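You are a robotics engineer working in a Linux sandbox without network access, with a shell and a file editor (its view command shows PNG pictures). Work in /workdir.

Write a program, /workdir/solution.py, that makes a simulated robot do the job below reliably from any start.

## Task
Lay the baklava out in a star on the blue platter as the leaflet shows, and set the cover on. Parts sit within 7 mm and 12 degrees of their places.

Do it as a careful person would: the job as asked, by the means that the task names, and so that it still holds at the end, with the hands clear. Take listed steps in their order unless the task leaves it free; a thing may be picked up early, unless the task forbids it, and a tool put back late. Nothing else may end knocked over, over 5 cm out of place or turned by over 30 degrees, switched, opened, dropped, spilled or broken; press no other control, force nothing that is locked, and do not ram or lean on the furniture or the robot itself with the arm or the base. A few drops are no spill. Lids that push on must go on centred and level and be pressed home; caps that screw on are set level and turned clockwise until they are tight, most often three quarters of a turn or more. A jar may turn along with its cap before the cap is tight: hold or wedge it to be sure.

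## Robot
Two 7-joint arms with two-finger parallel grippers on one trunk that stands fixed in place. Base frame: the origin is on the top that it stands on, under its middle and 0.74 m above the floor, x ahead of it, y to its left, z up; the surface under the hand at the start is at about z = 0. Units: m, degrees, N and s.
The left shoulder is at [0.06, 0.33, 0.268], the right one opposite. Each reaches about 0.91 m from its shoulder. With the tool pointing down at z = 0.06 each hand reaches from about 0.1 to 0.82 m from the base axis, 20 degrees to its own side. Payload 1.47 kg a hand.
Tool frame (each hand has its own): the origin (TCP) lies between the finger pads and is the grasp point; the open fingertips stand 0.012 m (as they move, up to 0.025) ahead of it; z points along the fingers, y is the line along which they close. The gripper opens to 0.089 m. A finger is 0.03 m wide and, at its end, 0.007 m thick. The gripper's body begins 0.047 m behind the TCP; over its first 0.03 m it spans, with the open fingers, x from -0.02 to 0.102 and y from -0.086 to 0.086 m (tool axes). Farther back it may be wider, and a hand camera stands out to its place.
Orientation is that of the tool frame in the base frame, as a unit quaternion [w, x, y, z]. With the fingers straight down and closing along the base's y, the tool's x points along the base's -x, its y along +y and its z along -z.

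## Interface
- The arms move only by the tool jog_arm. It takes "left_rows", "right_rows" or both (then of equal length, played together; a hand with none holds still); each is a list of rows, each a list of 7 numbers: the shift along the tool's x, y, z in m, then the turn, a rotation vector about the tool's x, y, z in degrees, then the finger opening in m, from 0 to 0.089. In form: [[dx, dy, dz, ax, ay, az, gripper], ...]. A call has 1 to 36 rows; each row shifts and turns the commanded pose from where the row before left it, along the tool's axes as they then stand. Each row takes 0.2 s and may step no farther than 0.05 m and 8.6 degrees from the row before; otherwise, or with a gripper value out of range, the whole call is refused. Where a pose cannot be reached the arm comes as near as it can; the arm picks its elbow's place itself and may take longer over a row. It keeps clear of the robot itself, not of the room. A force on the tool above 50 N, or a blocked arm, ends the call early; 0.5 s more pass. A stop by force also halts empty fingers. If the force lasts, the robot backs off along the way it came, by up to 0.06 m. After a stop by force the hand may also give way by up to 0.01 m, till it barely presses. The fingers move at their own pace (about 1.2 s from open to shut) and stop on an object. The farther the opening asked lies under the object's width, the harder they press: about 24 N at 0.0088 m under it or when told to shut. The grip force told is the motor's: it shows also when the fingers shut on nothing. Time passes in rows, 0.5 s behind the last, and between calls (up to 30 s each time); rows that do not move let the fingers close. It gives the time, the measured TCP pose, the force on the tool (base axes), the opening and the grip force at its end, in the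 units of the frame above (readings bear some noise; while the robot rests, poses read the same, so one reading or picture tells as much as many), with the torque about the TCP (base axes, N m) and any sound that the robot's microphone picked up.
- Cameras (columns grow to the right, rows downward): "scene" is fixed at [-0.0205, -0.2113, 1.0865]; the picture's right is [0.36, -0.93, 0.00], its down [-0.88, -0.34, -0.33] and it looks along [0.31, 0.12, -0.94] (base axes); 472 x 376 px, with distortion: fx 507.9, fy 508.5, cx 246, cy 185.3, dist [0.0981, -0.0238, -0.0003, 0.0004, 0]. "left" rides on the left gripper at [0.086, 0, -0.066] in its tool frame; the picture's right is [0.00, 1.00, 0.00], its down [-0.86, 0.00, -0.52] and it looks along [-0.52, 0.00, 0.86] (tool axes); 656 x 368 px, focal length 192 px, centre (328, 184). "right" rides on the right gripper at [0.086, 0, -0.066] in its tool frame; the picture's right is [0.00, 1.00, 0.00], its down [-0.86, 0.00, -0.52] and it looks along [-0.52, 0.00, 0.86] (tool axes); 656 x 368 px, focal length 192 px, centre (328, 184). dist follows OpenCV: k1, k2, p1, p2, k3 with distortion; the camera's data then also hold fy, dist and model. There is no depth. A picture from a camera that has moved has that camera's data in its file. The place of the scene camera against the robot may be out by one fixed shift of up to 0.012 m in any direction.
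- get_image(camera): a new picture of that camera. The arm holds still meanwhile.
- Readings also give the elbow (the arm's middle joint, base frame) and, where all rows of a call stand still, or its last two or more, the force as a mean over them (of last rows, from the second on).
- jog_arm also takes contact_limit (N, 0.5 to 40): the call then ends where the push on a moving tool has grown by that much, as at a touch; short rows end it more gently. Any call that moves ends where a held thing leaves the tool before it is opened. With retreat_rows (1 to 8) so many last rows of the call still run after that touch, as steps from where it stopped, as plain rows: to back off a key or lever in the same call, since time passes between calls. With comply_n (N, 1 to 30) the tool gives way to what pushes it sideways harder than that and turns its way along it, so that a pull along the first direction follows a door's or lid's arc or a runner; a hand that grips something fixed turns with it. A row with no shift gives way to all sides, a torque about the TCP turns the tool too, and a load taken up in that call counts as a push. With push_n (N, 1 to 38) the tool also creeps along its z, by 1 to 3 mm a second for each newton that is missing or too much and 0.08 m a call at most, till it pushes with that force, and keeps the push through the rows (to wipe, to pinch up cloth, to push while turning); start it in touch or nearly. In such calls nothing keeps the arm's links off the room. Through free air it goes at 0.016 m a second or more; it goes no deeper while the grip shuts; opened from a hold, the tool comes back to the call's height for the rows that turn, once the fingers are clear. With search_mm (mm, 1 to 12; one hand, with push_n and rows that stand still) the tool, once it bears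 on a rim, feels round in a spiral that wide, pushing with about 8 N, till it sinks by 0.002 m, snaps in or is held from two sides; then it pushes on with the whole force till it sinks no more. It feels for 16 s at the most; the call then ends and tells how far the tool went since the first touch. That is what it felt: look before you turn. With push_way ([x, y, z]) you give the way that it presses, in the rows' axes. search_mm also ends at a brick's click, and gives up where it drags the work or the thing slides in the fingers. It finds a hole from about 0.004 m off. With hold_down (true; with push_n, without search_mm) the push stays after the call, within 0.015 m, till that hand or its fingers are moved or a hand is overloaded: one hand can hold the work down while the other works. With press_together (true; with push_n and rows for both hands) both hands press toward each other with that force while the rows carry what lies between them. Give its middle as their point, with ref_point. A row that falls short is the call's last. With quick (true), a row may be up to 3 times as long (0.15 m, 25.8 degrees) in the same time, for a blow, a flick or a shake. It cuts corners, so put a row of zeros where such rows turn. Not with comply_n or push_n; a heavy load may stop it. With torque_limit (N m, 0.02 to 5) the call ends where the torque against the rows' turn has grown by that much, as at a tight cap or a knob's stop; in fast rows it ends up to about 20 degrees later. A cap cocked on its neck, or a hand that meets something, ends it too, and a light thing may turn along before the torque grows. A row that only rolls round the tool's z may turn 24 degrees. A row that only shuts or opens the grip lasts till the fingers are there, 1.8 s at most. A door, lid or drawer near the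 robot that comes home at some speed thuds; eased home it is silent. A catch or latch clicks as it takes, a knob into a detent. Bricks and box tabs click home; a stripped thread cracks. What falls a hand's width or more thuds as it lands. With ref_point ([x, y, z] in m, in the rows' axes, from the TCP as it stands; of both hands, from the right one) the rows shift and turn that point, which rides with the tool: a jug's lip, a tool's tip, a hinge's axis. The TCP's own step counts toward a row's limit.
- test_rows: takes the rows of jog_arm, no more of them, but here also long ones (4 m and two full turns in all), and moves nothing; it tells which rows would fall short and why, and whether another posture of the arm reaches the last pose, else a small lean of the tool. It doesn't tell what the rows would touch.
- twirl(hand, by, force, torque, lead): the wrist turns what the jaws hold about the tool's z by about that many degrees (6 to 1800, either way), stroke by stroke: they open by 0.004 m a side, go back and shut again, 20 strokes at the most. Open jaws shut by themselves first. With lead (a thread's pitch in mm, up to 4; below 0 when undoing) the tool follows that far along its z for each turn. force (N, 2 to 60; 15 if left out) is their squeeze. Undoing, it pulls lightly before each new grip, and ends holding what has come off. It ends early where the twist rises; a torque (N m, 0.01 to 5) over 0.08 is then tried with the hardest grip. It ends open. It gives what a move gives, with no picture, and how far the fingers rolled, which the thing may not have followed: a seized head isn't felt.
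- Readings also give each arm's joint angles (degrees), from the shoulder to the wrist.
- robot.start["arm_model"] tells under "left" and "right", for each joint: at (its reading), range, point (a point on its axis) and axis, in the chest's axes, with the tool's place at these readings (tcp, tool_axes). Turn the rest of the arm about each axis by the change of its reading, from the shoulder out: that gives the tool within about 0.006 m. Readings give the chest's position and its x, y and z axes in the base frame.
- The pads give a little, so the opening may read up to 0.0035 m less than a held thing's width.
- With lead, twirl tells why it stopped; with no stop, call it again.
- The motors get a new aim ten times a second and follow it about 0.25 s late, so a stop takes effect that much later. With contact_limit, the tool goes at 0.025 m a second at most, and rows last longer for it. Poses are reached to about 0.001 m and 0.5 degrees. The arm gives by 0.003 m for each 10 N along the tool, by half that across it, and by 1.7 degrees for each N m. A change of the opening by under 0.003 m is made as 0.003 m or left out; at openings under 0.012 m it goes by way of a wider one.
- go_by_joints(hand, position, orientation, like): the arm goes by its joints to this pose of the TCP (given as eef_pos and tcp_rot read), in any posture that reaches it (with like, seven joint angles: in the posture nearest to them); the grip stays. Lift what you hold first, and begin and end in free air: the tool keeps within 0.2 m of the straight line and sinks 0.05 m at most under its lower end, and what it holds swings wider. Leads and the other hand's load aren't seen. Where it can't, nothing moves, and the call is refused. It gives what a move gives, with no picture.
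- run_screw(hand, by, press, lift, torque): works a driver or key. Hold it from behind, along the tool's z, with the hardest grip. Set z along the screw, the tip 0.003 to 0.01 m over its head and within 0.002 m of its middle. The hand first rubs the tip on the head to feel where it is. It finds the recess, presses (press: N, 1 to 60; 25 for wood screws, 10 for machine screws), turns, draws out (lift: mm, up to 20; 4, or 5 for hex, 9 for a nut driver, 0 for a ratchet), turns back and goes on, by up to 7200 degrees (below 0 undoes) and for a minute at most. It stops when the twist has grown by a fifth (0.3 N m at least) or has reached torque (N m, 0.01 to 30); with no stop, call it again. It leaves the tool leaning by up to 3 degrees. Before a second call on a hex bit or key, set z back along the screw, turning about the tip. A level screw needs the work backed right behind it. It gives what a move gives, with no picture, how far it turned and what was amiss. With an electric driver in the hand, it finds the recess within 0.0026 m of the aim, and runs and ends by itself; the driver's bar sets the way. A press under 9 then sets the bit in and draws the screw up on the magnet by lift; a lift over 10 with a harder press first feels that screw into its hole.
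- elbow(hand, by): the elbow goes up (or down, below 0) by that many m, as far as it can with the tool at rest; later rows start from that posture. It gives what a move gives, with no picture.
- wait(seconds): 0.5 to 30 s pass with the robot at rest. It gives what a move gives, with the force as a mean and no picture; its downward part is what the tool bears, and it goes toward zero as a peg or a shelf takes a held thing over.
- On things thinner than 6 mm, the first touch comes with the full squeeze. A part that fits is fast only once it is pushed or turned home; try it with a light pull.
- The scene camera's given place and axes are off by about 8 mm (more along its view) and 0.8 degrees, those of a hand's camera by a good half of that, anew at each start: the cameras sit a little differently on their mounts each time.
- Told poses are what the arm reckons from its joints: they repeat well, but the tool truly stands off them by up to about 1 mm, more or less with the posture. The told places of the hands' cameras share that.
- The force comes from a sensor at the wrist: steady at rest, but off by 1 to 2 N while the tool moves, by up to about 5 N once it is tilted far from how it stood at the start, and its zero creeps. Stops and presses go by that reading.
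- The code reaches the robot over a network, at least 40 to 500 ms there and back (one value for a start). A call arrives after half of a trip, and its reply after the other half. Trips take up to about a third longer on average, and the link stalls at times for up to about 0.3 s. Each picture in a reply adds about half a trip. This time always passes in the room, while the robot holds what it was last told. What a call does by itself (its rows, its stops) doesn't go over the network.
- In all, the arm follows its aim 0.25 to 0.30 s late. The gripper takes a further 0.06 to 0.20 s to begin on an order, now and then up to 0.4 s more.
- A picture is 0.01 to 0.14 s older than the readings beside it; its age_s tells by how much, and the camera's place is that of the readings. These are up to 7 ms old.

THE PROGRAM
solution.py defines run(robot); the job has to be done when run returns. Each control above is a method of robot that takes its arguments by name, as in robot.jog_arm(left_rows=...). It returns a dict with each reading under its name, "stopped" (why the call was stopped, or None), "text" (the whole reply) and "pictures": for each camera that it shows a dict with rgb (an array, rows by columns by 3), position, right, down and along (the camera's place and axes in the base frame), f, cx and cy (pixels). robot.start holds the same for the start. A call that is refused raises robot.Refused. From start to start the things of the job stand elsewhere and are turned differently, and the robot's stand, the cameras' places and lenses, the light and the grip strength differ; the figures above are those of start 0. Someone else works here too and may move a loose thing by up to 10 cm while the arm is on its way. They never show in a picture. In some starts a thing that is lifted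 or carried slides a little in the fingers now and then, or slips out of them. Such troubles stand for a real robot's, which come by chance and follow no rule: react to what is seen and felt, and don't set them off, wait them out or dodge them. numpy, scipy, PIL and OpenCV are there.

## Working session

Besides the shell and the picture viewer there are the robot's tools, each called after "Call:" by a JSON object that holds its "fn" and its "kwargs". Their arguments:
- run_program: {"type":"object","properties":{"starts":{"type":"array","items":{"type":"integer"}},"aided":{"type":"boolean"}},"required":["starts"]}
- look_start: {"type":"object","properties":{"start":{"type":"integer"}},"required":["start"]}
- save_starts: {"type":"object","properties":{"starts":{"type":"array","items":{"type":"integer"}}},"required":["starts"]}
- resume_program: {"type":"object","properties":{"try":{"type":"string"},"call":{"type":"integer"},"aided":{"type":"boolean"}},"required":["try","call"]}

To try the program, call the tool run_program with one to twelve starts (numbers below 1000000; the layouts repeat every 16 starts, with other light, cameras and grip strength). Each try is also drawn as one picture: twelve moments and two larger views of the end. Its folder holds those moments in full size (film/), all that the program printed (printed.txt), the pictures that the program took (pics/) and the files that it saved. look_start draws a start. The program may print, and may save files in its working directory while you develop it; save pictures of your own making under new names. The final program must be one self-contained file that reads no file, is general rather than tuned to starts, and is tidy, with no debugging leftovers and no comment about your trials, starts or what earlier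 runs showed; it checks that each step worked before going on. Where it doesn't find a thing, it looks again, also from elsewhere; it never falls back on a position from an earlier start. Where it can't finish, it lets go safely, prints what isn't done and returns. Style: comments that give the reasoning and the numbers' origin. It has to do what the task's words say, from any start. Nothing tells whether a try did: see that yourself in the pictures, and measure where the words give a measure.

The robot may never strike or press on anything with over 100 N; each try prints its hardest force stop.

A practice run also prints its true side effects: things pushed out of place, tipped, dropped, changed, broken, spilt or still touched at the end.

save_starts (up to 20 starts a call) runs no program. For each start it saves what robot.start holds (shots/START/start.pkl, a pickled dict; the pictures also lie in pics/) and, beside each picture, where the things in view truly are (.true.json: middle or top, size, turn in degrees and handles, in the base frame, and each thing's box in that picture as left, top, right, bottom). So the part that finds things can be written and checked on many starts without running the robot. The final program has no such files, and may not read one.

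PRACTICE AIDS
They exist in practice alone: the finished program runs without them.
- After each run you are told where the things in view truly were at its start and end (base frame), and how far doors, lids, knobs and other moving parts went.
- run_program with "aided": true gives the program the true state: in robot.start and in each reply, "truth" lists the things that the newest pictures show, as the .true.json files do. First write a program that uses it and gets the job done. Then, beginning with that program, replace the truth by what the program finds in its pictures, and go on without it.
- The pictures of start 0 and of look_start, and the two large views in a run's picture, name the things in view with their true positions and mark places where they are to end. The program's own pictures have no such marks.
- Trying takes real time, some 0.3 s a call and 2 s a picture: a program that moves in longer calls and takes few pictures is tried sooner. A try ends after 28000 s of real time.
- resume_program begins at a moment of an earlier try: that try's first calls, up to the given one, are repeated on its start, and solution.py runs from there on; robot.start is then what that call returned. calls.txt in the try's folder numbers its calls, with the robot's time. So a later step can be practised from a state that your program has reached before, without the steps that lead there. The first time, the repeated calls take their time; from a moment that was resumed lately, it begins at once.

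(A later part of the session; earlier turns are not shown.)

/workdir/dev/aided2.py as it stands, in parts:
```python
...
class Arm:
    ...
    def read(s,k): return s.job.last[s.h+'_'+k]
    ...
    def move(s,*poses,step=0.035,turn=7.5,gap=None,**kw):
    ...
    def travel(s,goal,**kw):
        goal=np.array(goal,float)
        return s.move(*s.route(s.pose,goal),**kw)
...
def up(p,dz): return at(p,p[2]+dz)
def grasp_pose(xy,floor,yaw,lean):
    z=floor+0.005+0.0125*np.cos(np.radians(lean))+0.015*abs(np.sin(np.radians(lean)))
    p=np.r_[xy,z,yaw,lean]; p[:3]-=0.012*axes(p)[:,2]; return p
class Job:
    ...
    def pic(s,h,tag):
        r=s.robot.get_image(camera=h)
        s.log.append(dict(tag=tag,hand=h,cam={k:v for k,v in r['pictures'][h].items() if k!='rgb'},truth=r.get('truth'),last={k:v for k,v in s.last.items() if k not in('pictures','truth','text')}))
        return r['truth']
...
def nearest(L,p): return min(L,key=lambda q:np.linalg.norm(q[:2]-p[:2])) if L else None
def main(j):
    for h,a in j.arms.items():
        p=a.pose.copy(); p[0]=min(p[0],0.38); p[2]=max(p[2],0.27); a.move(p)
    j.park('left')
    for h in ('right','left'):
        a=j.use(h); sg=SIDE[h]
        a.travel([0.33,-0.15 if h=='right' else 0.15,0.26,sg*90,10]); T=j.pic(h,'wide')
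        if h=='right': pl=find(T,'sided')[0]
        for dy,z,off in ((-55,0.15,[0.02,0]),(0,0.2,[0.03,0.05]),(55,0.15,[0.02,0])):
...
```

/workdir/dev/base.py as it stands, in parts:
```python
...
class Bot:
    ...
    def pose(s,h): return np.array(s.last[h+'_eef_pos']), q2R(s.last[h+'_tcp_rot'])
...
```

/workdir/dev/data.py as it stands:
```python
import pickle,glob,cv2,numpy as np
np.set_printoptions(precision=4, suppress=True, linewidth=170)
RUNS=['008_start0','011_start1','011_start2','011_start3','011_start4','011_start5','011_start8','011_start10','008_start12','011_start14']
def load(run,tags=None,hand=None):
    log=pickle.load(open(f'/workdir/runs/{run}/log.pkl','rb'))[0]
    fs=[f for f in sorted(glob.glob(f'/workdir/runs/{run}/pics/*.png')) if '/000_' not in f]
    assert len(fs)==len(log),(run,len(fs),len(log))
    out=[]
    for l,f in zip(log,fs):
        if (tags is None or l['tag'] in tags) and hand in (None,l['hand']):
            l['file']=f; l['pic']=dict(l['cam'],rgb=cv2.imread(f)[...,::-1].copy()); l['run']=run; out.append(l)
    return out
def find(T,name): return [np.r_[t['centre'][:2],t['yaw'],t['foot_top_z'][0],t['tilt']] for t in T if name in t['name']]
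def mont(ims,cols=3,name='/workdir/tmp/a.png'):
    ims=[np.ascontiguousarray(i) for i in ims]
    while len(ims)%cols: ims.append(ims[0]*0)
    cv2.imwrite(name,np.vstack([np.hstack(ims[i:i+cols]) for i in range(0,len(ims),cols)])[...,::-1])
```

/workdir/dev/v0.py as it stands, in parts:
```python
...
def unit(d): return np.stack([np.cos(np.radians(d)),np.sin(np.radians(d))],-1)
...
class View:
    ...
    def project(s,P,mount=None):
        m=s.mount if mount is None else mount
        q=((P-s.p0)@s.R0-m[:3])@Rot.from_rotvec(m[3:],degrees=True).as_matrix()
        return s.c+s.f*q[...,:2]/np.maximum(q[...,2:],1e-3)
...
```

```bash
cd /workdir/dev && cat > t3.py <<'E'
from data import *
from v0 import *
import sys
mounts=pickle.load(open('mounts.pkl','rb'))
rng=np.random.default_rng(1)
ims=[]
for kind in ('pist','walnut','choc'):
  C=[]
  for r in RUNS[:5]:
    for l in load(r,['survey','hover','placed','final']):
        v=View(l['pic'],mounts[r,l['hand']])
        for p in find(l['truth'],kind):
            c=v.project(np.r_[p[:2],0.017])
            if 120<c[0]<540 and 50<c[1]<200 and np.linalg.norm(p[:2]-v.p0[:2])<0.13: C.append((l,p))
  for i in rng.choice(len(C),14,replace=False):
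    l,p=C[i]; v=View(l['pic'],mounts[l['run'],l['hand']])
    Q=p[:2]+np.array([0.033,0.0195,0.033,0.0195])[:,None]*unit(p[2]+90*np.arange(4))
    c=v.project(np.r_[p[:2],0.017]); k=3.0
    M=np.array([[k,0,140-k*c[0]],[0,k,140-k*c[1]]]); im=cv2.warpAffine(l['pic']['rgb'],M,(280,280),flags=cv2.INTER_CUBIC); im=np.clip(im*1.35,0,255).astype(np.uint8)
    for z,col in ((p[3],(255,0,0)),(p[3]+0.026,(0,255,255))):
        for q in v.project(np.c_[Q,np.full(4,z)]): cv2.circle(im,tuple(np.round(M@np.r_[q,1]).astype(int)),2,col,-1)
    ims.append(im)
mont(ims,7)
E
python t3.py
```

```text
(no output)
```

View /workdir/tmp/a.png

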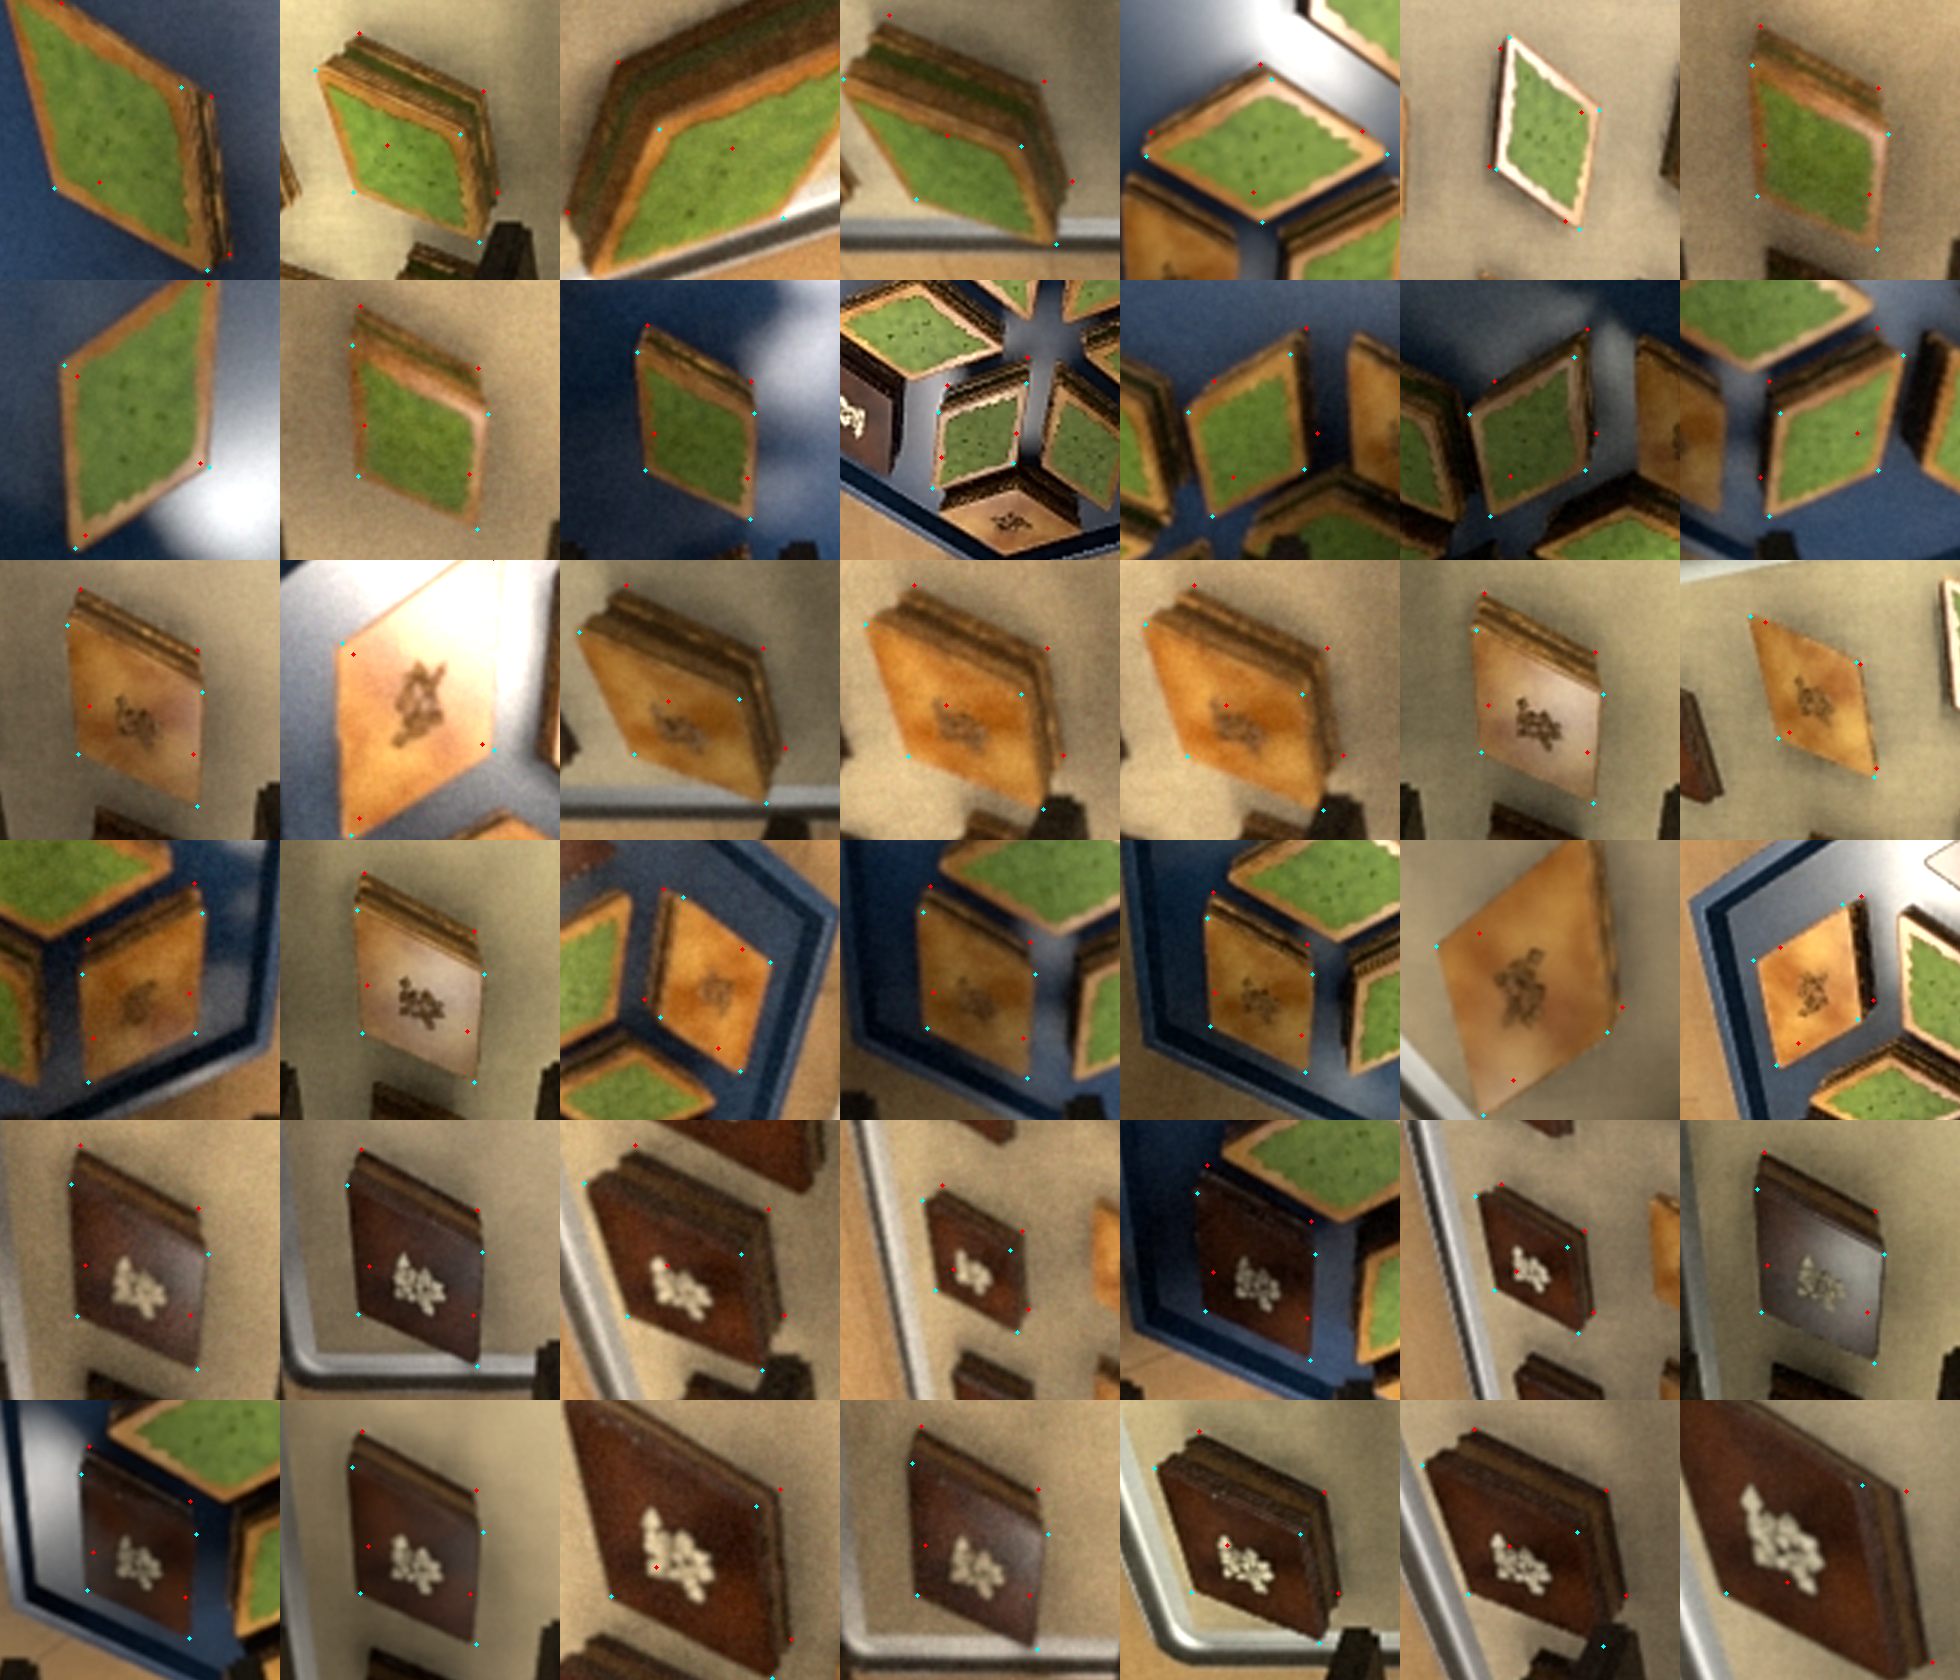

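```bash
cd /workdir && for r in 1 2 3 4 5 8 10 14; do echo "== $r: $(grep -h '  grip' runs/011_start$r/printed.txt | awk '{printf "%s/%s ",$2,$3}')"; done; grep -v '^$' runs/011_start14/printed.txt | cut -c1-200 | head -70
```

```text
== 1: 0.0336/3.2 0.0336/3.7 0.0336/2.0 0.034/2.9 0.034/2.0 0.034/2.8 0.034/2.3 0.034/2.9 0.034/2.4 0.0336/3.1 0.0345/3.3 0.0345/2.7 0.0345/2.7 
== 2: 0.0335/3.4 0.0335/3.0 0.0335/3.3 0.0335/2.6 0.0338/3.2 0.0338/2.7 0.0338/2.8 0.0338/2.8 0.0338/2.7 0.0346/3.1 0.0346/2.6 0.0346/2.6 
== 3: 0.0337/2.8 0.0337/2.9 0.0337/3.3 0.0337/2.7 0.0337/2.6 0.034/2.8 0.0337/4.3 0.0337/3.1 0.0337/2.8 0.0337/3.3 0.0344/3.9 0.0344/2.7 0.0344/3.4 
== 4: 0.034/4.0 0.0336/3.1 0.034/3.2 0.034/2.8 0.034/3.2 0.034/2.7 0.034/3.0 0.0336/2.5 0.034/2.5 0.0344/3.6 0.0344/2.9 0.0344/2.3 
== 5: 0.0335/4.2 0.034/3.0 0.0335/3.6 0.0335/3.3 0.0356/3.5 0.0352/1.5 0.054/14.2 0.0536/12.7 0.034/3.3 0.0356/5.2 0.0376/5.7 0.0332/1.7 0.0352/1.7 0.0352/3.3 0.0356/2.3 0.0348/2.2 0.0352/3.2 0.0356/3.3 0.0348/0.4 
== 8: 0.0335/4.2 0.0335/2.9 0.034/3.0 0.0335/2.7 0.0335/2.5 0.034/2.4 0.034/2.7 0.0335/2.9 0.034/2.5 0.0344/3.4 0.0344/3.4 0.0344/2.7 0.0344/3.5 
== 10: 0.0337/3.7 0.0337/2.4 0.0326/0.0 0.0337/2.7 0.034/2.9 0.0337/2.3 0.0337/2.1 0.034/2.5 0.034/3.2 0.034/2.0 0.0344/3.3 0.0344/2.6 0.0344/2.7 
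== 14: 0.0331/10.3 0.0336/3.3 0.0336/3.1 0.0336/2.9 0.034/3.3 0.034/2.7 0.034/3.2 0.034/2.9 0.0329/17.0 0.0324/0.0 0.0331/11.3 0.0336/3.3 0.0336/3.2 0.0336/3.3 0.0343/3.3 0.0343/2.3 0.0343/2.5 
t 38.4 pistachio [  0.182   0.277 -54.   ] left 0.55 [156. -20.] [ 91. -20.]
  grip 0.0331 10.3
  t 47.9 {'stopped in row 4 (left hand)': 'the held thing left the tool; the commanded pose is now the measured one'}
  SHORT left [  0.1857   0.2753   0.0772 156.     -20.    ] [0.1853, 0.2756, 0.0776] [38.1, -39.8, -17.8, 174.7, -11.8, 65.0, 9.1] stopped in row 4 (left hand): the held thing left the tool; the comma
  LOST 0.0324 0.1 [  0.1853   0.2756   0.0776 155.847  -20.412 ] stopped in row 4 (left hand): the held thing left the tool; the commanded pose is now the measured one
  lies [  0.183   0.277 -55.      0.004   0.   ]
t 49.8 pistachio [  0.183   0.277 -55.   ] left 0.54 [155. -20.] [ 91. -20.]
  grip 0.0336 3.3
  held err [-1.8 -0.9] 0.0 [0.04 0.  ]
  SLID
  touch 2.8 [-0.2, 0.3, -0.1]
  placed err [0.2 0.1] 0.0 [0.007 0.   ]
t 67.6 pistachio [  0.191   0.198 -54.   ] left 0.2 [ 96. -10.] [ 91. -10.]
  grip 0.0336 3.1
  held err [-1.2  0. ] 0.0 [0.043 0.   ]
  touch -0.3 [-0.2, 0.2, -0.1]
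  placed err [0.8 0. ] 0.0 [0.007 0.   ]
t 86.2 pistachio [  0.25    0.284 -54.   ] left 0.26 [156. -10.] [ 31. -10.]
  grip 0.0336 2.9
  held err [2.  0.9] 0.0 [0.045 0.   ]
  touch -1.0 [0.0, -0.1, 0.8]
  placed err [1.  2.9] 0.0 [0.007 0.   ]
t 107.0 pistachio [  0.199   0.12  -54.   ] left 0.0 [96.  0.] [91.  0.]
  grip 0.034 3.3
  held err [-0.8 -2. ] 0.0 [0.044 0.   ]
  touch -0.2 [-0.5, 0.1, 0.5]
  placed err [-0.8 -1. ] 0.0 [0.007 0.   ]
t 123.7 pistachio [  0.267   0.127 -54.   ] left 0.04 [96.  0.] [31.  0.]
  grip 0.034 2.7
  held err [-1.2 -1.1] 0.0 [0.038 0.   ]
  SLID
  touch 4.9 [-0.3, -0.1, 0.0]
  placed err [-1.2 -2.1] 0.0 [0.007 0.   ]
t 139.9 pistachio [  0.259   0.205 -54.   ] left 0.05 [96.  0.] [151.   0.]
  grip 0.034 3.2
  held err [-1.  -0.9] 0.0 [0.043 0.   ]
  touch 0.6 [-0.5, -0.1, 0.1]
  placed err [-1.   0.1] 0.0 [0.007 0.   ]
t 158.5 walnut [  0.335   0.134 -54.   ] left 0.0 [96.  0.] [91.  0.]
  grip 0.034 2.9
  t 166.6 {'stopped in row 1 (left hand)': 'the held thing left the tool; the commanded pose is now the measured one'}
  SHORT left [ 0.356  -0.0597  0.0735 91.      0.    ] [0.3345, 0.1279, 0.0739] [36.5, -7.6, -0.2, 154.5, 0.2, 33.2, -47.8] stopped in row 1 (left hand): the held thing left the tool; the commanded po
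  LOST 0.0324 0.0 [ 0.3345  0.1279  0.0739 96.1619  0.0766] stopped in row 1 (left hand): the held thing left the tool; the commanded pose is now the measured one
  lies [  0.341   0.136 -58.      0.004   0.   ]
t 168.1 walnut [  0.341   0.136 -58.   ] left 0.0 [92.  0.] [91.  0.]
  grip 0.0329 17.0
  t 174.8 {'stopped in row 3 (left hand)': 'the held thing left the tool; the commanded pose is now the measured one'}
  SHORT left [ 0.341   0.136   0.0735 92.      0.    ] [0.3411, 0.1365, 0.0497] [35.6, -3.0, -1.1, 155.2, 0.3, 27.9, -53.8] stopped in row 3 (left hand): the held thing left the tool; the commanded po
  LOST 0.034 4.8 [ 0.3411  0.1365  0.0497 92.1073  0.2386] stopped in row 3 (left hand): the held thing left the tool; the commanded pose is now the measured one
  lies [  0.341   0.136 -58.      0.004   0.   ]
t 176.4 walnut [  0.341   0.136 -58.   ] left 0.0 [92.  0.] [91.  0.]
  grip 0.0324 0.0
  MISSED [array([  0.318,   0.291, -54.   ,   0.004,   0.   ]), array([  0.326,   0.213, -54.   ,   0.004,   0.   ]), array([  0.341,   0.136, -58.   ,   0.004,   0.   ])]
t 184.8 walnut [  0.341   0.136 -58.   ] left 0.0 [92.  0.] [91.  0.]
  grip 0.0331 11.3
  t 192.1 {'stopped in row 2 (left hand)': 'the held thing left the tool; the commanded pose is now the measured one'}
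  SHORT left [ 0.341   0.136   0.0735 92.      0.    ] [0.3408, 0.1361, 0.0482] [34.3, -2.8, 0.4, 155.4, -0.7, 27.2, -52.6] stopped in row 2 (left hand): the held thing left the tool; the commanded po
  LOST 0.034 3.0 [ 0.3408  0.1361  0.0482 91.9451 -0.0741] stopped in row 2 (left hand): the held thing left the tool; the commanded pose is now the measured one
  lies [  0.341   0.136 -58.      0.004   0.   ]
t 193.7 walnut [  0.341   0.136 -58.   ] left 0.0 [92.  0.] [91.  0.]
  grip 0.0336 3.3
  held err [-0.  -0.3] 0.0 [0.044 0.   ]
  touch -0.0 [0.0, -0.2, 0.5]
  placed err [-0.   0.7] 0.0 [0.007 0.   ]
t 209.0 walnut [  0.326   0.213 -54.   ] left 0.04 [96.  0.] [31.  0.]
  grip 0.0336 3.2
  held err [-0.5 -0.7] 0.0 [0.043 0.   ]
  touch 0.2 [-0.3, -0.1, 0.5]
  placed err [-0.5  0.3] 0.0 [0.007 0.   ]
t 226.2 walnut [  0.318   0.291 -54.   ] left 0.05 [96.  0.] [151.   0.]
```

```bash
cd /workdir && python - <<'E'
import pickle
log,calls=pickle.load(open('runs/011_start14/log.pkl','rb'))
for c in calls:
    if 40<=c['time']<=58 or 160<c['time']<203:
        n='pist' if c['time']<100 else 'walnut'; p=c['left_eef_pos']
        T=[(t['centre'],t['yaw'],t['tilt'],t['size']) for t in c.get('truth',[]) if n in t['name'] and abs(t['centre'][0]-p[0])+abs(t['centre'][1]-p[1])<0.04]
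        print(c['time'],p,c['left_force'],c['left_wrist_torque'],c['left_finger_gap'],c['left_grip_force'],T)
E
sed -n 30,45p runs/011_start14/calls.txt | cut -c1-250; grep -v '^$' runs/011_start14/printed.txt | tail -8 | cut -c1-600
```

```text
42.7 [0.1858, 0.2758, 0.0972] [0.1, 0.4, -0.5] [-0.07, 0.01, 0.01] 0.0499 0.1 [([0.182, 0.277, 0.017], -54.0, 0, [0.066, 0.039, 0.026])]
44.5 [0.1855, 0.2755, 0.0377] [-0.2, 0.4, -0.4] [-0.07, -0.02, 0.0] 0.0499 0.1 [([0.182, 0.277, 0.017], -54.0, 0, [0.066, 0.039, 0.026])]
46.1 [0.1854, 0.2757, 0.0376] [0.1, 0.4, -0.3] [-0.07, 0.0, 0.01] 0.0331 10.3 [([0.183, 0.277, 0.017], -54.0, 0, [0.066, 0.039, 0.026])]
47.9 [0.1853, 0.2756, 0.0776] [-0.1, 0.4, -0.8] [-0.07, 0.0, 0.01] 0.0324 0.1 [([0.183, 0.277, 0.017], -55.0, 0, [0.066, 0.039, 0.026])]
49.8 [0.1852, 0.2761, 0.1598] [-0.1, 0.3, -0.5] [-0.05, -0.01, 0.0] 0.0883 0.1 [([0.183, 0.277, 0.017], -55.0, 0, [0.066, 0.039, 0.026])]
53.2 [0.1867, 0.2751, 0.0968] [0.0, 0.3, -0.5] [-0.06, 0.0, 0.01] 0.0496 0.1 [([0.183, 0.277, 0.017], -55.0, 0, [0.066, 0.039, 0.026])]
55.1 [0.1864, 0.2752, 0.0368] [-0.3, 0.4, -0.5] [-0.07, -0.04, 0.0] 0.0496 0.2 [([0.183, 0.277, 0.017], -55.0, 0, [0.066, 0.039, 0.026])]
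56.6 [0.1864, 0.2752, 0.0369] [-0.1, 0.3, -0.2] [-0.05, -0.02, 0.0] 0.0336 3.3 [([0.183, 0.277, 0.017], -55.0, 0, [0.066, 0.039, 0.026])]
58.0 [0.1862, 0.2754, 0.077] [-0.6, 0.4, -0.6] [-0.07, -0.07, 0.0] 0.0336 2.7 [([0.182, 0.277, 0.057], -55.0, 0, [0.066, 0.039, 0.026])]
161.0 [0.334, 0.1345, 0.0937] [-0.2, -0.3, 0.2] [0.06, -0.03, 0.0] 0.0496 0.1 [([0.335, 0.134, 0.017], -54.0, 0, [0.066, 0.039, 0.026])]
162.8 [0.3339, 0.135, 0.0339] [-0.5, -0.1, 0.2] [0.02, -0.06, 0.0] 0.0496 0.0 [([0.335, 0.134, 0.017], -54.0, 0, [0.066, 0.039, 0.026])]
164.3 [0.3349, 0.1345, 0.0343] [-0.5, -0.2, 0.5] [0.04, -0.04, 0.01] 0.034 2.9 [([0.335, 0.134, 0.017], -54.0, 0, [0.066, 0.039, 0.026])]
166.1 [0.3345, 0.1344, 0.0743] [-0.4, -0.1, 0.0] [0.0, -0.06, 0.0] 0.0324 0.1 [([0.341, 0.136, 0.017], -58.0, 0, [0.066, 0.039, 0.026])]
166.6 [0.3345, 0.1279, 0.0739] [-0.4, 0.0, 0.2] [-0.01, -0.06, 0.01] 0.0324 0.0 [([0.341, 0.136, 0.017], -58.0, 0, [0.066, 0.039, 0.026])]
168.1 [0.3342, 0.1284, 0.1603] [-0.4, -0.5, 0.1] [0.08, -0.04, 0.0] 0.0888 0.1 [([0.341, 0.136, 0.017], -58.0, 0, [0.066, 0.039, 0.026])]
169.9 [0.3415, 0.1363, 0.0932] [-0.5, 0.1, 0.3] [-0.02, -0.07, 0.01] 0.0499 0.1 [([0.341, 0.136, 0.017], -58.0, 0, [0.066, 0.039, 0.026])]
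171.8 [0.3409, 0.1366, 0.0337] [-0.2, -0.1, 0.2] [0.01, -0.02, 0.0] 0.0499 0.1 [([0.341, 0.136, 0.017], -58.0, 0, [0.066, 0.039, 0.026])]
173.9 [0.341, 0.1368, 0.0339] [-0.2, -0.2, 0.7] [0.03, -0.02, 0.01] 0.0329 17.0 [([0.341, 0.136, 0.017], -58.0, 0, [0.066, 0.039, 0.026])]
174.8 [0.3411, 0.1365, 0.0497] [-0.1, -0.3, 0.5] [0.04, -0.02, 0.0] 0.034 4.8 [([0.341, 0.135, 0.017], -58.0, 0, [0.066, 0.039, 0.026])]
176.4 [0.3407, 0.1366, 0.1601] [-0.6, -0.2, 0.2] [0.02, -0.08, 0.0] 0.0888 0.1 [([0.341, 0.136, 0.017], -58.0, 0, [0.066, 0.039, 0.026])]
178.2 [0.3409, 0.136, 0.094] [-0.1, -1.1, 0.2] [0.15, -0.01, 0.01] 0.0496 0.0 [([0.341, 0.136, 0.017], -58.0, 0, [0.066, 0.039, 0.026])]
180.1 [0.3411, 0.1356, 0.0337] [-0.3, -0.1, 0.6] [0.0, -0.05, 0.0] 0.0496 0.1 [([0.341, 0.136, 0.017], -58.0, 0, [0.066, 0.039, 0.026])]
182.2 [0.3411, 0.1356, 0.0341] [-0.1, -0.1, 0.5] [0.0, -0.01, -0.01] 0.0324 0.0 [([0.341, 0.136, 0.017], -58.0, 0, [0.066, 0.039, 0.026])]
183.4 [0.3405, 0.136, 0.1337] [0.1, -0.1, 0.7] [0.01, 0.01, 0.0] 0.0496 0.0 [([0.341, 0.136, 0.017], -58.0, 0, [0.066, 0.039, 0.026])]
184.8 [0.3094, 0.2271, 0.2004] [-0.3, -0.1, 0.2] [0.02, -0.03, -0.01] 0.0888 0.0 [([0.326, 0.213, 0.017], -54.0, 0, [0.066, 0.039, 0.026])]
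187.4 [0.3411, 0.1359, 0.0933] [-0.2, -0.3, 0.4] [0.03, -0.03, 0.0] 0.0496 0.1 [([0.341, 0.136, 0.017], -58.0, 0, [0.066, 0.039, 0.026])]
189.3 [0.3411, 0.1359, 0.034] [-0.4, -0.2, 0.3] [0.01, -0.05, 0.0] 0.0496 0.1 [([0.341, 0.136, 0.017], -58.0, 0, [0.066, 0.039, 0.026])]
191.2 [0.3407, 0.1362, 0.0337] [-0.4, 0.1, 0.6] [-0.04, -0.05, 0.01] 0.0331 11.3 [([0.341, 0.135, 0.017], -58.0, 0, [0.066, 0.039, 0.026])]
192.1 [0.3408, 0.1361, 0.0482] [-0.3, -0.2, 0.3] [0.03, -0.04, -0.01] 0.034 3.0 [([0.341, 0.136, 0.018], -58.0, 0, [0.066, 0.039, 0.026])]
193.7 [0.3402, 0.1368, 0.1599] [-0.4, 0.1, 0.3] [-0.02, -0.05, 0.0] 0.0888 0.0 [([0.341, 0.136, 0.017], -58.0, 0, [0.066, 0.039, 0.026])]
195.5 [0.3409, 0.136, 0.094] [-0.2, -0.1, 0.6] [0.01, -0.03, 0.0] 0.0499 0.0 [([0.341, 0.136, 0.017], -58.0, 0, [0.066, 0.039, 0.026])]
197.3 [0.3404, 0.1365, 0.0337] [-0.3, -0.1, 0.6] [0.0, -0.04, 0.0] 0.0499 0.1 [([0.341, 0.136, 0.017], -58.0, 0, [0.066, 0.039, 0.026])]
198.7 [0.3407, 0.1363, 0.0336] [-0.4, -0.1, 0.7] [0.02, -0.03, 0.01] 0.0336 3.3 [([0.341, 0.136, 0.017], -58.0, 0, [0.066, 0.039, 0.026])]
200.4 [0.3406, 0.1365, 0.0737] [-0.3, -0.1, 0.4] [-0.01, -0.03, 0.0] 0.0336 3.0 [([0.341, 0.137, 0.057], -58.0, 0, [0.066, 0.039, 0.026])]
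202.8 [0.356, -0.0602, 0.0733] [-0.3, -0.1, 0.1] [0.0, -0.03, 0.01] 0.0336 3.6 [([0.356, -0.06, 0.057], -59.0, 0, [0.066, 0.039, 0.026])]
30 46.1 s jog_arm
31 47.9 s jog_arm
32 48.0 s get_image
33 49.8 s jog_arm
34 49.9 s get_image
35 50.1 s test_rows
36 53.2 s jog_arm
37 53.3 s get_image
38 55.1 s jog_arm
39 56.6 s jog_arm
40 58.0 s jog_arm
41 62.0 s jog_arm
42 62.1 s get_image
43 63.8 s jog_arm
44 65.1 s jog_arm
45 66.2 s jog_arm
  placed err [ 1.5 -1.3] 0.0 [0.007 0.   ]
t 282.8 chocolate [  0.385   0.299 -54.   ] left 0.05 [96.  0.] [151.   0.]
  grip 0.0343 2.5
  held err [ 0.5 -1. ] 0.0 [0.044 0.   ]
  touch -0.0 [-0.4, -0.3, 0.3]
  placed err [0.5 1. ] 0.0 [0.007 0.   ]
  cover [array([  0.285,  -0.104, -89.   ,   0.05 ,   0.   ])] [array([  0.284,  -0.103, -89.   ,   0.   ,   0.   ])] 0.0295
  cover [array([  0.284,  -0.104, -89.   ,   0.007,   0.   ])] [array([  0.284,  -0.103, -89.   ,   0.   ,   0.   ])]
```

```bash
cd /workdir && python - <<'E'
s=open('dev/aided2.py').read()
s=s[:s.index('def main(j):')]
open('dev/lib2.py','w').write(s)
E
cat > dev/e8.py <<'E'
def run(robot):
    j=Job(robot); a=j.arms['left']
    p=a.pose.copy(); p[0]=min(p[0],0.38); a.move(p)
    a.travel([0.32,0.22,0.2,90,0]); T=j.pic('left','x')
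    pc=find(T,'walnut')[1]; p1=grasp_pose(pc[:2],0.004,pc[2]+150,0)
    a.travel(up(p1,0.06),gap=0.05); j.pic('left','x'); a.move(p1,step=0.012)
    def go(rows):
        t=j.last['time']; r=robot.jog_arm(left_rows=rows); j.last=r
        return f"{r['time']-t:.1f}s {r['left_finger_gap']*1000:.1f}/{r['left_grip_force']}"
    def still(g): return [0,0,0,0,0,0,g]
    def mv(g,s): return [0,0,0.0003*s,0,0,0,g]
    S={'A':[[still(.0325)]*2],'B2':[[mv(.0325,1),mv(.0325,-1)]],'B4':[[mv(.0325,1),mv(.0325,-1)]*2],'C':[[still(g) for g in (.046,.042,.0365,.0325,.0325)]],'D':[[still(.037)]*2,[still(.0325)]*2]}
    for k,calls in S.items():
        out=[]
        for i in range(14):
            for c in calls: o=go(c)
            if not 1.5<j.last['left_grip_force']<5: o+=' ['+go([still(.0325)])+' '+go([still(.0325)])+']'
            out.append(o); go([still(.05)]*2)
        print(k,'; '.join(out))
    print(go([still(0)]*3),go([still(0)]*10),go([still(.05)]*2),go([still(.0325)]*2),go([still(.05)]*2))
    a.move(up(p1,0.06),gap=0.05); T=j.pic('left','x'); print([t for t in T if 'walnut' in t['name']])
E
cat dev/lib2.py dev/e8.py > solution.py
```

```text
(no output)
```

Call:
{"fn": "run_program", "kwargs": {"starts": [14,2], "aided": true}}

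```text
start 14: the program ran to its end; ended at 249 s after 167 calls; force stops 0; side effects: star walnut broken; picture: runs/012_start14/film.png
truly, at the start (base frame, m): six-sided platter middle [0.284, -0.103, 0.009], turned -89.0 degrees; pistachio baklava middle [0.182, 0.277, 0.017], turned -54.0 degrees; pistachio baklava middle [0.191, 0.198, 0.017], turned -54.0 degrees; pistachio baklava middle [0.199, 0.12, 0.017], turned -54.0 degrees; pistachio baklava middle [0.25, 0.284, 0.017], turned -54.0 degrees; pistachio baklava middle [0.259, 0.205, 0.017], turned -54.0 degrees; pistachio baklava middle [0.267, 0.127, 0.017], turned -54.0 degrees; walnut baklava middle [0.318, 0.291, 0.017], turned -54.0 degrees; chocolate baklava middle [0.385, 0.299, 0.017], turned -54.0 degrees; walnut baklava middle [0.326, 0.213, 0.017], turned -54.0 degrees; chocolate baklava middle [0.394, 0.22, 0.017], turned -54.0 degrees; walnut baklava middle [0.335, 0.134, 0.017], turned -54.0 degrees; chocolate baklava middle [0.402, 0.141, 0.017], turned -54.0 degrees; platter cover middle [0.3, -0.451, 0.042], turned -91.0 degrees; leaflet middle [0.616, -0.191, 0.133], turned -91.0 degrees; baklava tray middle [0.292, 0.209, 0.006], turned -84.0 degrees
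truly, at the end (base frame, m): six-sided platter middle [0.284, -0.103, 0.009], turned -89.0 degrees; pistachio baklava middle [0.182, 0.277, 0.017], turned -54.0 degrees; pistachio baklava middle [0.191, 0.198, 0.017], turned -54.0 degrees; pistachio baklava middle [0.199, 0.12, 0.017], turned -54.0 degrees; pistachio baklava middle [0.25, 0.284, 0.017], turned -54.0 degrees; pistachio baklava middle [0.259, 0.205, 0.017], turned -54.0 degrees; pistachio baklava middle [0.267, 0.127, 0.017], turned -54.0 degrees; walnut baklava middle [0.318, 0.291, 0.017], turned -54.0 degrees; chocolate baklava middle [0.385, 0.299, 0.017], turned -54.0 degrees; walnut baklava middle [0.326, 0.211, 0.017], turned -54.0 degrees; chocolate baklava middle [0.394, 0.22, 0.017], turned -54.0 degrees; walnut baklava middle [0.335, 0.134, 0.017], turned -54.0 degrees; chocolate baklava middle [0.402, 0.141, 0.017], turned -54.0 degrees; platter cover middle [0.3, -0.451, 0.042], turned -91.0 degrees; baklava tray middle [0.292, 0.209, 0.006], turned -84.0 degrees; leaflet middle [0.616, -0.191, 0.133], turned -91.0 degrees
A 1.5s 33.6/4.2; 1.4s 33.6/3.1; 1.5s 33.6/3.0; 1.4s 34.0/2.8; 1.4s 33.6/2.8; 1.4s 34.0/3.1; 1.4s 33.6/2.2; 1.5s 33.6/3.1; 1.4s 33.6/2.7; 1.5s 33.6/2.9; 1.4s 33.6/2.6; 1.4s 33.6/2.3; 1.5s 34.0/3.0; 1.4s 33.6/2.2
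B2 1.4s 34.0/2.7; 1.5s 33.6/2.7; 1.4s 33.6/1.9; 1.4s 33.6/3.1; 1.5s 33.6/2.4; 1.5s 33.6/2.6; 1.4s 33.6/2.8; 1.4s 34.0/2.6; 1.5s 33.6/2.5; 1.4s 34.0/2.5; 1.5s 34.0/2.6; 1.4s 33.6/3.3; 1.4s 34.0/2.6; 1.4s 33.6/2.3
B4 1.9s 34.0/2.7; 1.8s 34.0/2.5; 1.8s 34.0/2.3; 1.8s 34.0/2.7; 1.8s 34.0/2.5; 1.9s 34.0/2.9; 1.8s 34.0/2.8; 1.8s 34.0/2.8; 1.9s 34.0/2.8; 1.9s 34.0/3.1; 1.8s 33.6/2.9; 1.8s 34.0/2.8; 1.9s 34.0/2.9; 1.8s 34.0/3.1
C 1.9s 33.6/2.6; 1.6s 33.6/3.8; 2.0s 33.6/3.6; 2.2s 33.6/2.9; 1.6s 33.6/3.1; 2.1s 33.6/3.4; 2.2s 33.6/2.5; 1.7s 33.6/3.4; 1.8s 33.6/2.8; 2.5s 33.6/4.9; 2.0s 33.6/3.7; 2.0s 33.6/2.8; 2.5s 33.6/2.7; 1.6s 33.6/3.1
D 1.2s 33.6/2.8; 1.2s 33.6/2.8; 1.2s 33.6/2.9; 1.2s 33.6/2.5; 1.2s 34.0/2.7; 1.2s 34.0/2.8; 1.3s 34.0/2.5; 1.2s 33.6/2.6; 1.2s 33.6/3.1; 1.2s 33.6/2.9; 1.2s 34.0/3.3; 1.3s 34.0/2.4; 1.3s 33.6/2.6; 1.2s 34.0/2.2
1.8s 28.8/27.6 2.6s 28.3/28.0 1.5s 50.4/0.0 1.4s 32.4/0.1 1.4s 50.4/0.0
[{'name': 'walnut baklava', 'centre': [0.318, 0.291, 0.017], 'size': [0.066, 0.039, 0.026], 'yaw': -54.0, 'tilt': 0, 'foot_top_z': [0.004, 0.03]}, {'name': 'walnut baklava', 'centre': [0.326, 0.211, 0.017], 'size': [0.066, 0.039, 0.026], 'yaw': -54.0, 'tilt': 0, 'foot_top_z': [0.004, 0.03]}, {'name': 'walnut baklava', 'centre': [0.335, 0.134, 0.017], 'size': [0.066, 0.039, 0.026], 'yaw': -54.0, 'tilt': 0, 'foot_top_z': [0.004, 0.03]}]

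start 2: the program ran to its end; ended at 258 s after 167 calls; force stops 0; side effects: none; picture: runs/012_start2/film.png
truly, at the start (base frame, m): six-sided platter middle [0.318, -0.164, 0.009], turned -85.0 degrees; pistachio baklava middle [0.199, 0.244, 0.017], turned -62.0 degrees; pistachio baklava middle [0.195, 0.165, 0.017], turned -62.0 degrees; pistachio baklava middle [0.192, 0.086, 0.017], turned -62.0 degrees; pistachio baklava middle [0.267, 0.241, 0.017], turned -62.0 degrees; pistachio baklava middle [0.263, 0.162, 0.017], turned -62.0 degrees; pistachio baklava middle [0.26, 0.084, 0.017], turned -62.0 degrees; walnut baklava middle [0.334, 0.239, 0.017], turned -62.0 degrees; chocolate baklava middle [0.402, 0.236, 0.017], turned -62.0 degrees; walnut baklava middle [0.331, 0.16, 0.017], turned -62.0 degrees; chocolate baklava middle [0.399, 0.157, 0.017], turned -62.0 degrees; walnut baklava middle [0.328, 0.081, 0.017], turned -62.0 degrees; chocolate baklava middle [0.396, 0.078, 0.017], turned -62.0 degrees; platter cover middle [0.25, -0.508, 0.042], turned 13.0 degrees; tea tin middle [0.59, 0.295, 0.058], turned -79.0 degrees; baklava tray middle [0.297, 0.161, 0.006], turned -92.0 degrees
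truly, at the end (base frame, m): six-sided platter middle [0.318, -0.164, 0.009], turned -85.0 degrees; pistachio baklava middle [0.199, 0.244, 0.017], turned -62.0 degrees; pistachio baklava middle [0.195, 0.165, 0.017], turned -62.0 degrees; pistachio baklava middle [0.192, 0.086, 0.017], turned -62.0 degrees; pistachio baklava middle [0.267, 0.241, 0.017], turned -62.0 degrees; pistachio baklava middle [0.263, 0.162, 0.017], turned -62.0 degrees; pistachio baklava middle [0.26, 0.084, 0.017], turned -62.0 degrees; walnut baklava middle [0.334, 0.239, 0.017], turned -62.0 degrees; chocolate baklava middle [0.402, 0.236, 0.017], turned -62.0 degrees; walnut baklava middle [0.33, 0.16, 0.017], turned -62.0 degrees; chocolate baklava middle [0.399, 0.157, 0.017], turned -62.0 degrees; walnut baklava middle [0.328, 0.081, 0.017], turned -62.0 degrees; chocolate baklava middle [0.396, 0.078, 0.017], turned -62.0 degrees; platter cover middle [0.25, -0.508, 0.042], turned 13.0 degrees; baklava tray middle [0.297, 0.161, 0.006], turned -92.0 degrees; tea tin middle [0.59, 0.295, 0.058], turned -79.0 degrees
A 1.5s 33.5/3.9; 1.5s 33.5/3.3; 1.5s 33.5/2.7; 1.5s 33.5/2.4; 1.5s 33.5/2.4; 1.5s 33.5/2.7; 1.5s 33.5/2.6; 1.5s 33.5/3.0; 1.4s 33.5/3.5; 1.5s 33.8/2.5; 1.5s 33.8/2.5; 1.4s 33.8/2.8; 1.5s 33.8/2.3; 1.5s 33.8/2.2
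B2 1.4s 33.5/3.3; 1.5s 33.5/2.5; 1.5s 33.5/2.3; 1.5s 33.5/3.0; 1.5s 33.8/3.1; 1.5s 33.5/2.5; 1.5s 33.8/3.1; 1.5s 33.8/3.2; 1.4s 33.5/2.9; 1.5s 33.8/3.0; 1.5s 33.5/2.6; 1.4s 33.8/3.0; 1.5s 33.8/2.7; 1.5s 33.8/3.1
B4 1.8s 33.8/2.9; 1.9s 33.8/3.2; 1.9s 33.8/2.4; 2.1s 33.8/3.0; 1.9s 33.8/3.1; 1.9s 33.8/2.8; 1.9s 33.8/2.9; 1.9s 33.8/2.9; 1.9s 33.8/2.6; 1.9s 33.8/2.7; 1.9s 33.8/3.0; 2.1s 33.8/2.8; 1.9s 33.8/2.0; 1.9s 33.8/2.8
C 2.3s 33.8/2.6; 2.6s 33.5/3.4; 1.9s 33.5/3.4; 2.1s 33.5/3.3; 2.3s 33.5/3.0; 1.7s 33.5/4.0; 2.1s 33.5/3.1; 2.4s 33.5/2.6; 1.7s 33.5/3.2; 2.1s 33.5/3.8; 1.8s 33.5/3.2; 2.1s 33.5/3.6; 2.3s 33.5/3.5; 1.7s 33.5/3.2
D 1.3s 33.5/3.3; 1.0s 33.5/3.4; 1.3s 33.5/2.8; 1.3s 33.8/2.6; 1.3s 33.5/2.3; 1.3s 33.5/2.8; 1.3s 33.5/2.5; 1.3s 33.8/3.0; 1.3s 33.8/2.2; 1.3s 33.8/2.6; 1.3s 33.5/2.3; 1.3s 33.5/2.8; 1.4s 33.5/2.5; 1.3s 33.8/3.1
1.9s 31.7/22.7 2.7s 30.2/24.7 1.4s 49.7/0.0 1.5s 32.8/0.2 1.5s 49.7/0.0
[{'name': 'walnut baklava', 'centre': [0.334, 0.239, 0.017], 'size': [0.066, 0.039, 0.026], 'yaw': -62.0, 'tilt': 0, 'foot_top_z': [0.004, 0.03]}, {'name': 'walnut baklava', 'centre': [0.33, 0.16, 0.017], 'size': [0.066, 0.039, 0.026], 'yaw': -62.0, 'tilt': 0, 'foot_top_z': [0.004, 0.03]}, {'name': 'walnut baklava', 'centre': [0.328, 0.081, 0.017], 'size': [0.066, 0.039, 0.026], 'yaw': -62.0, 'tilt': 0, 'foot_top_z': [0.004, 0.03]}]
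```

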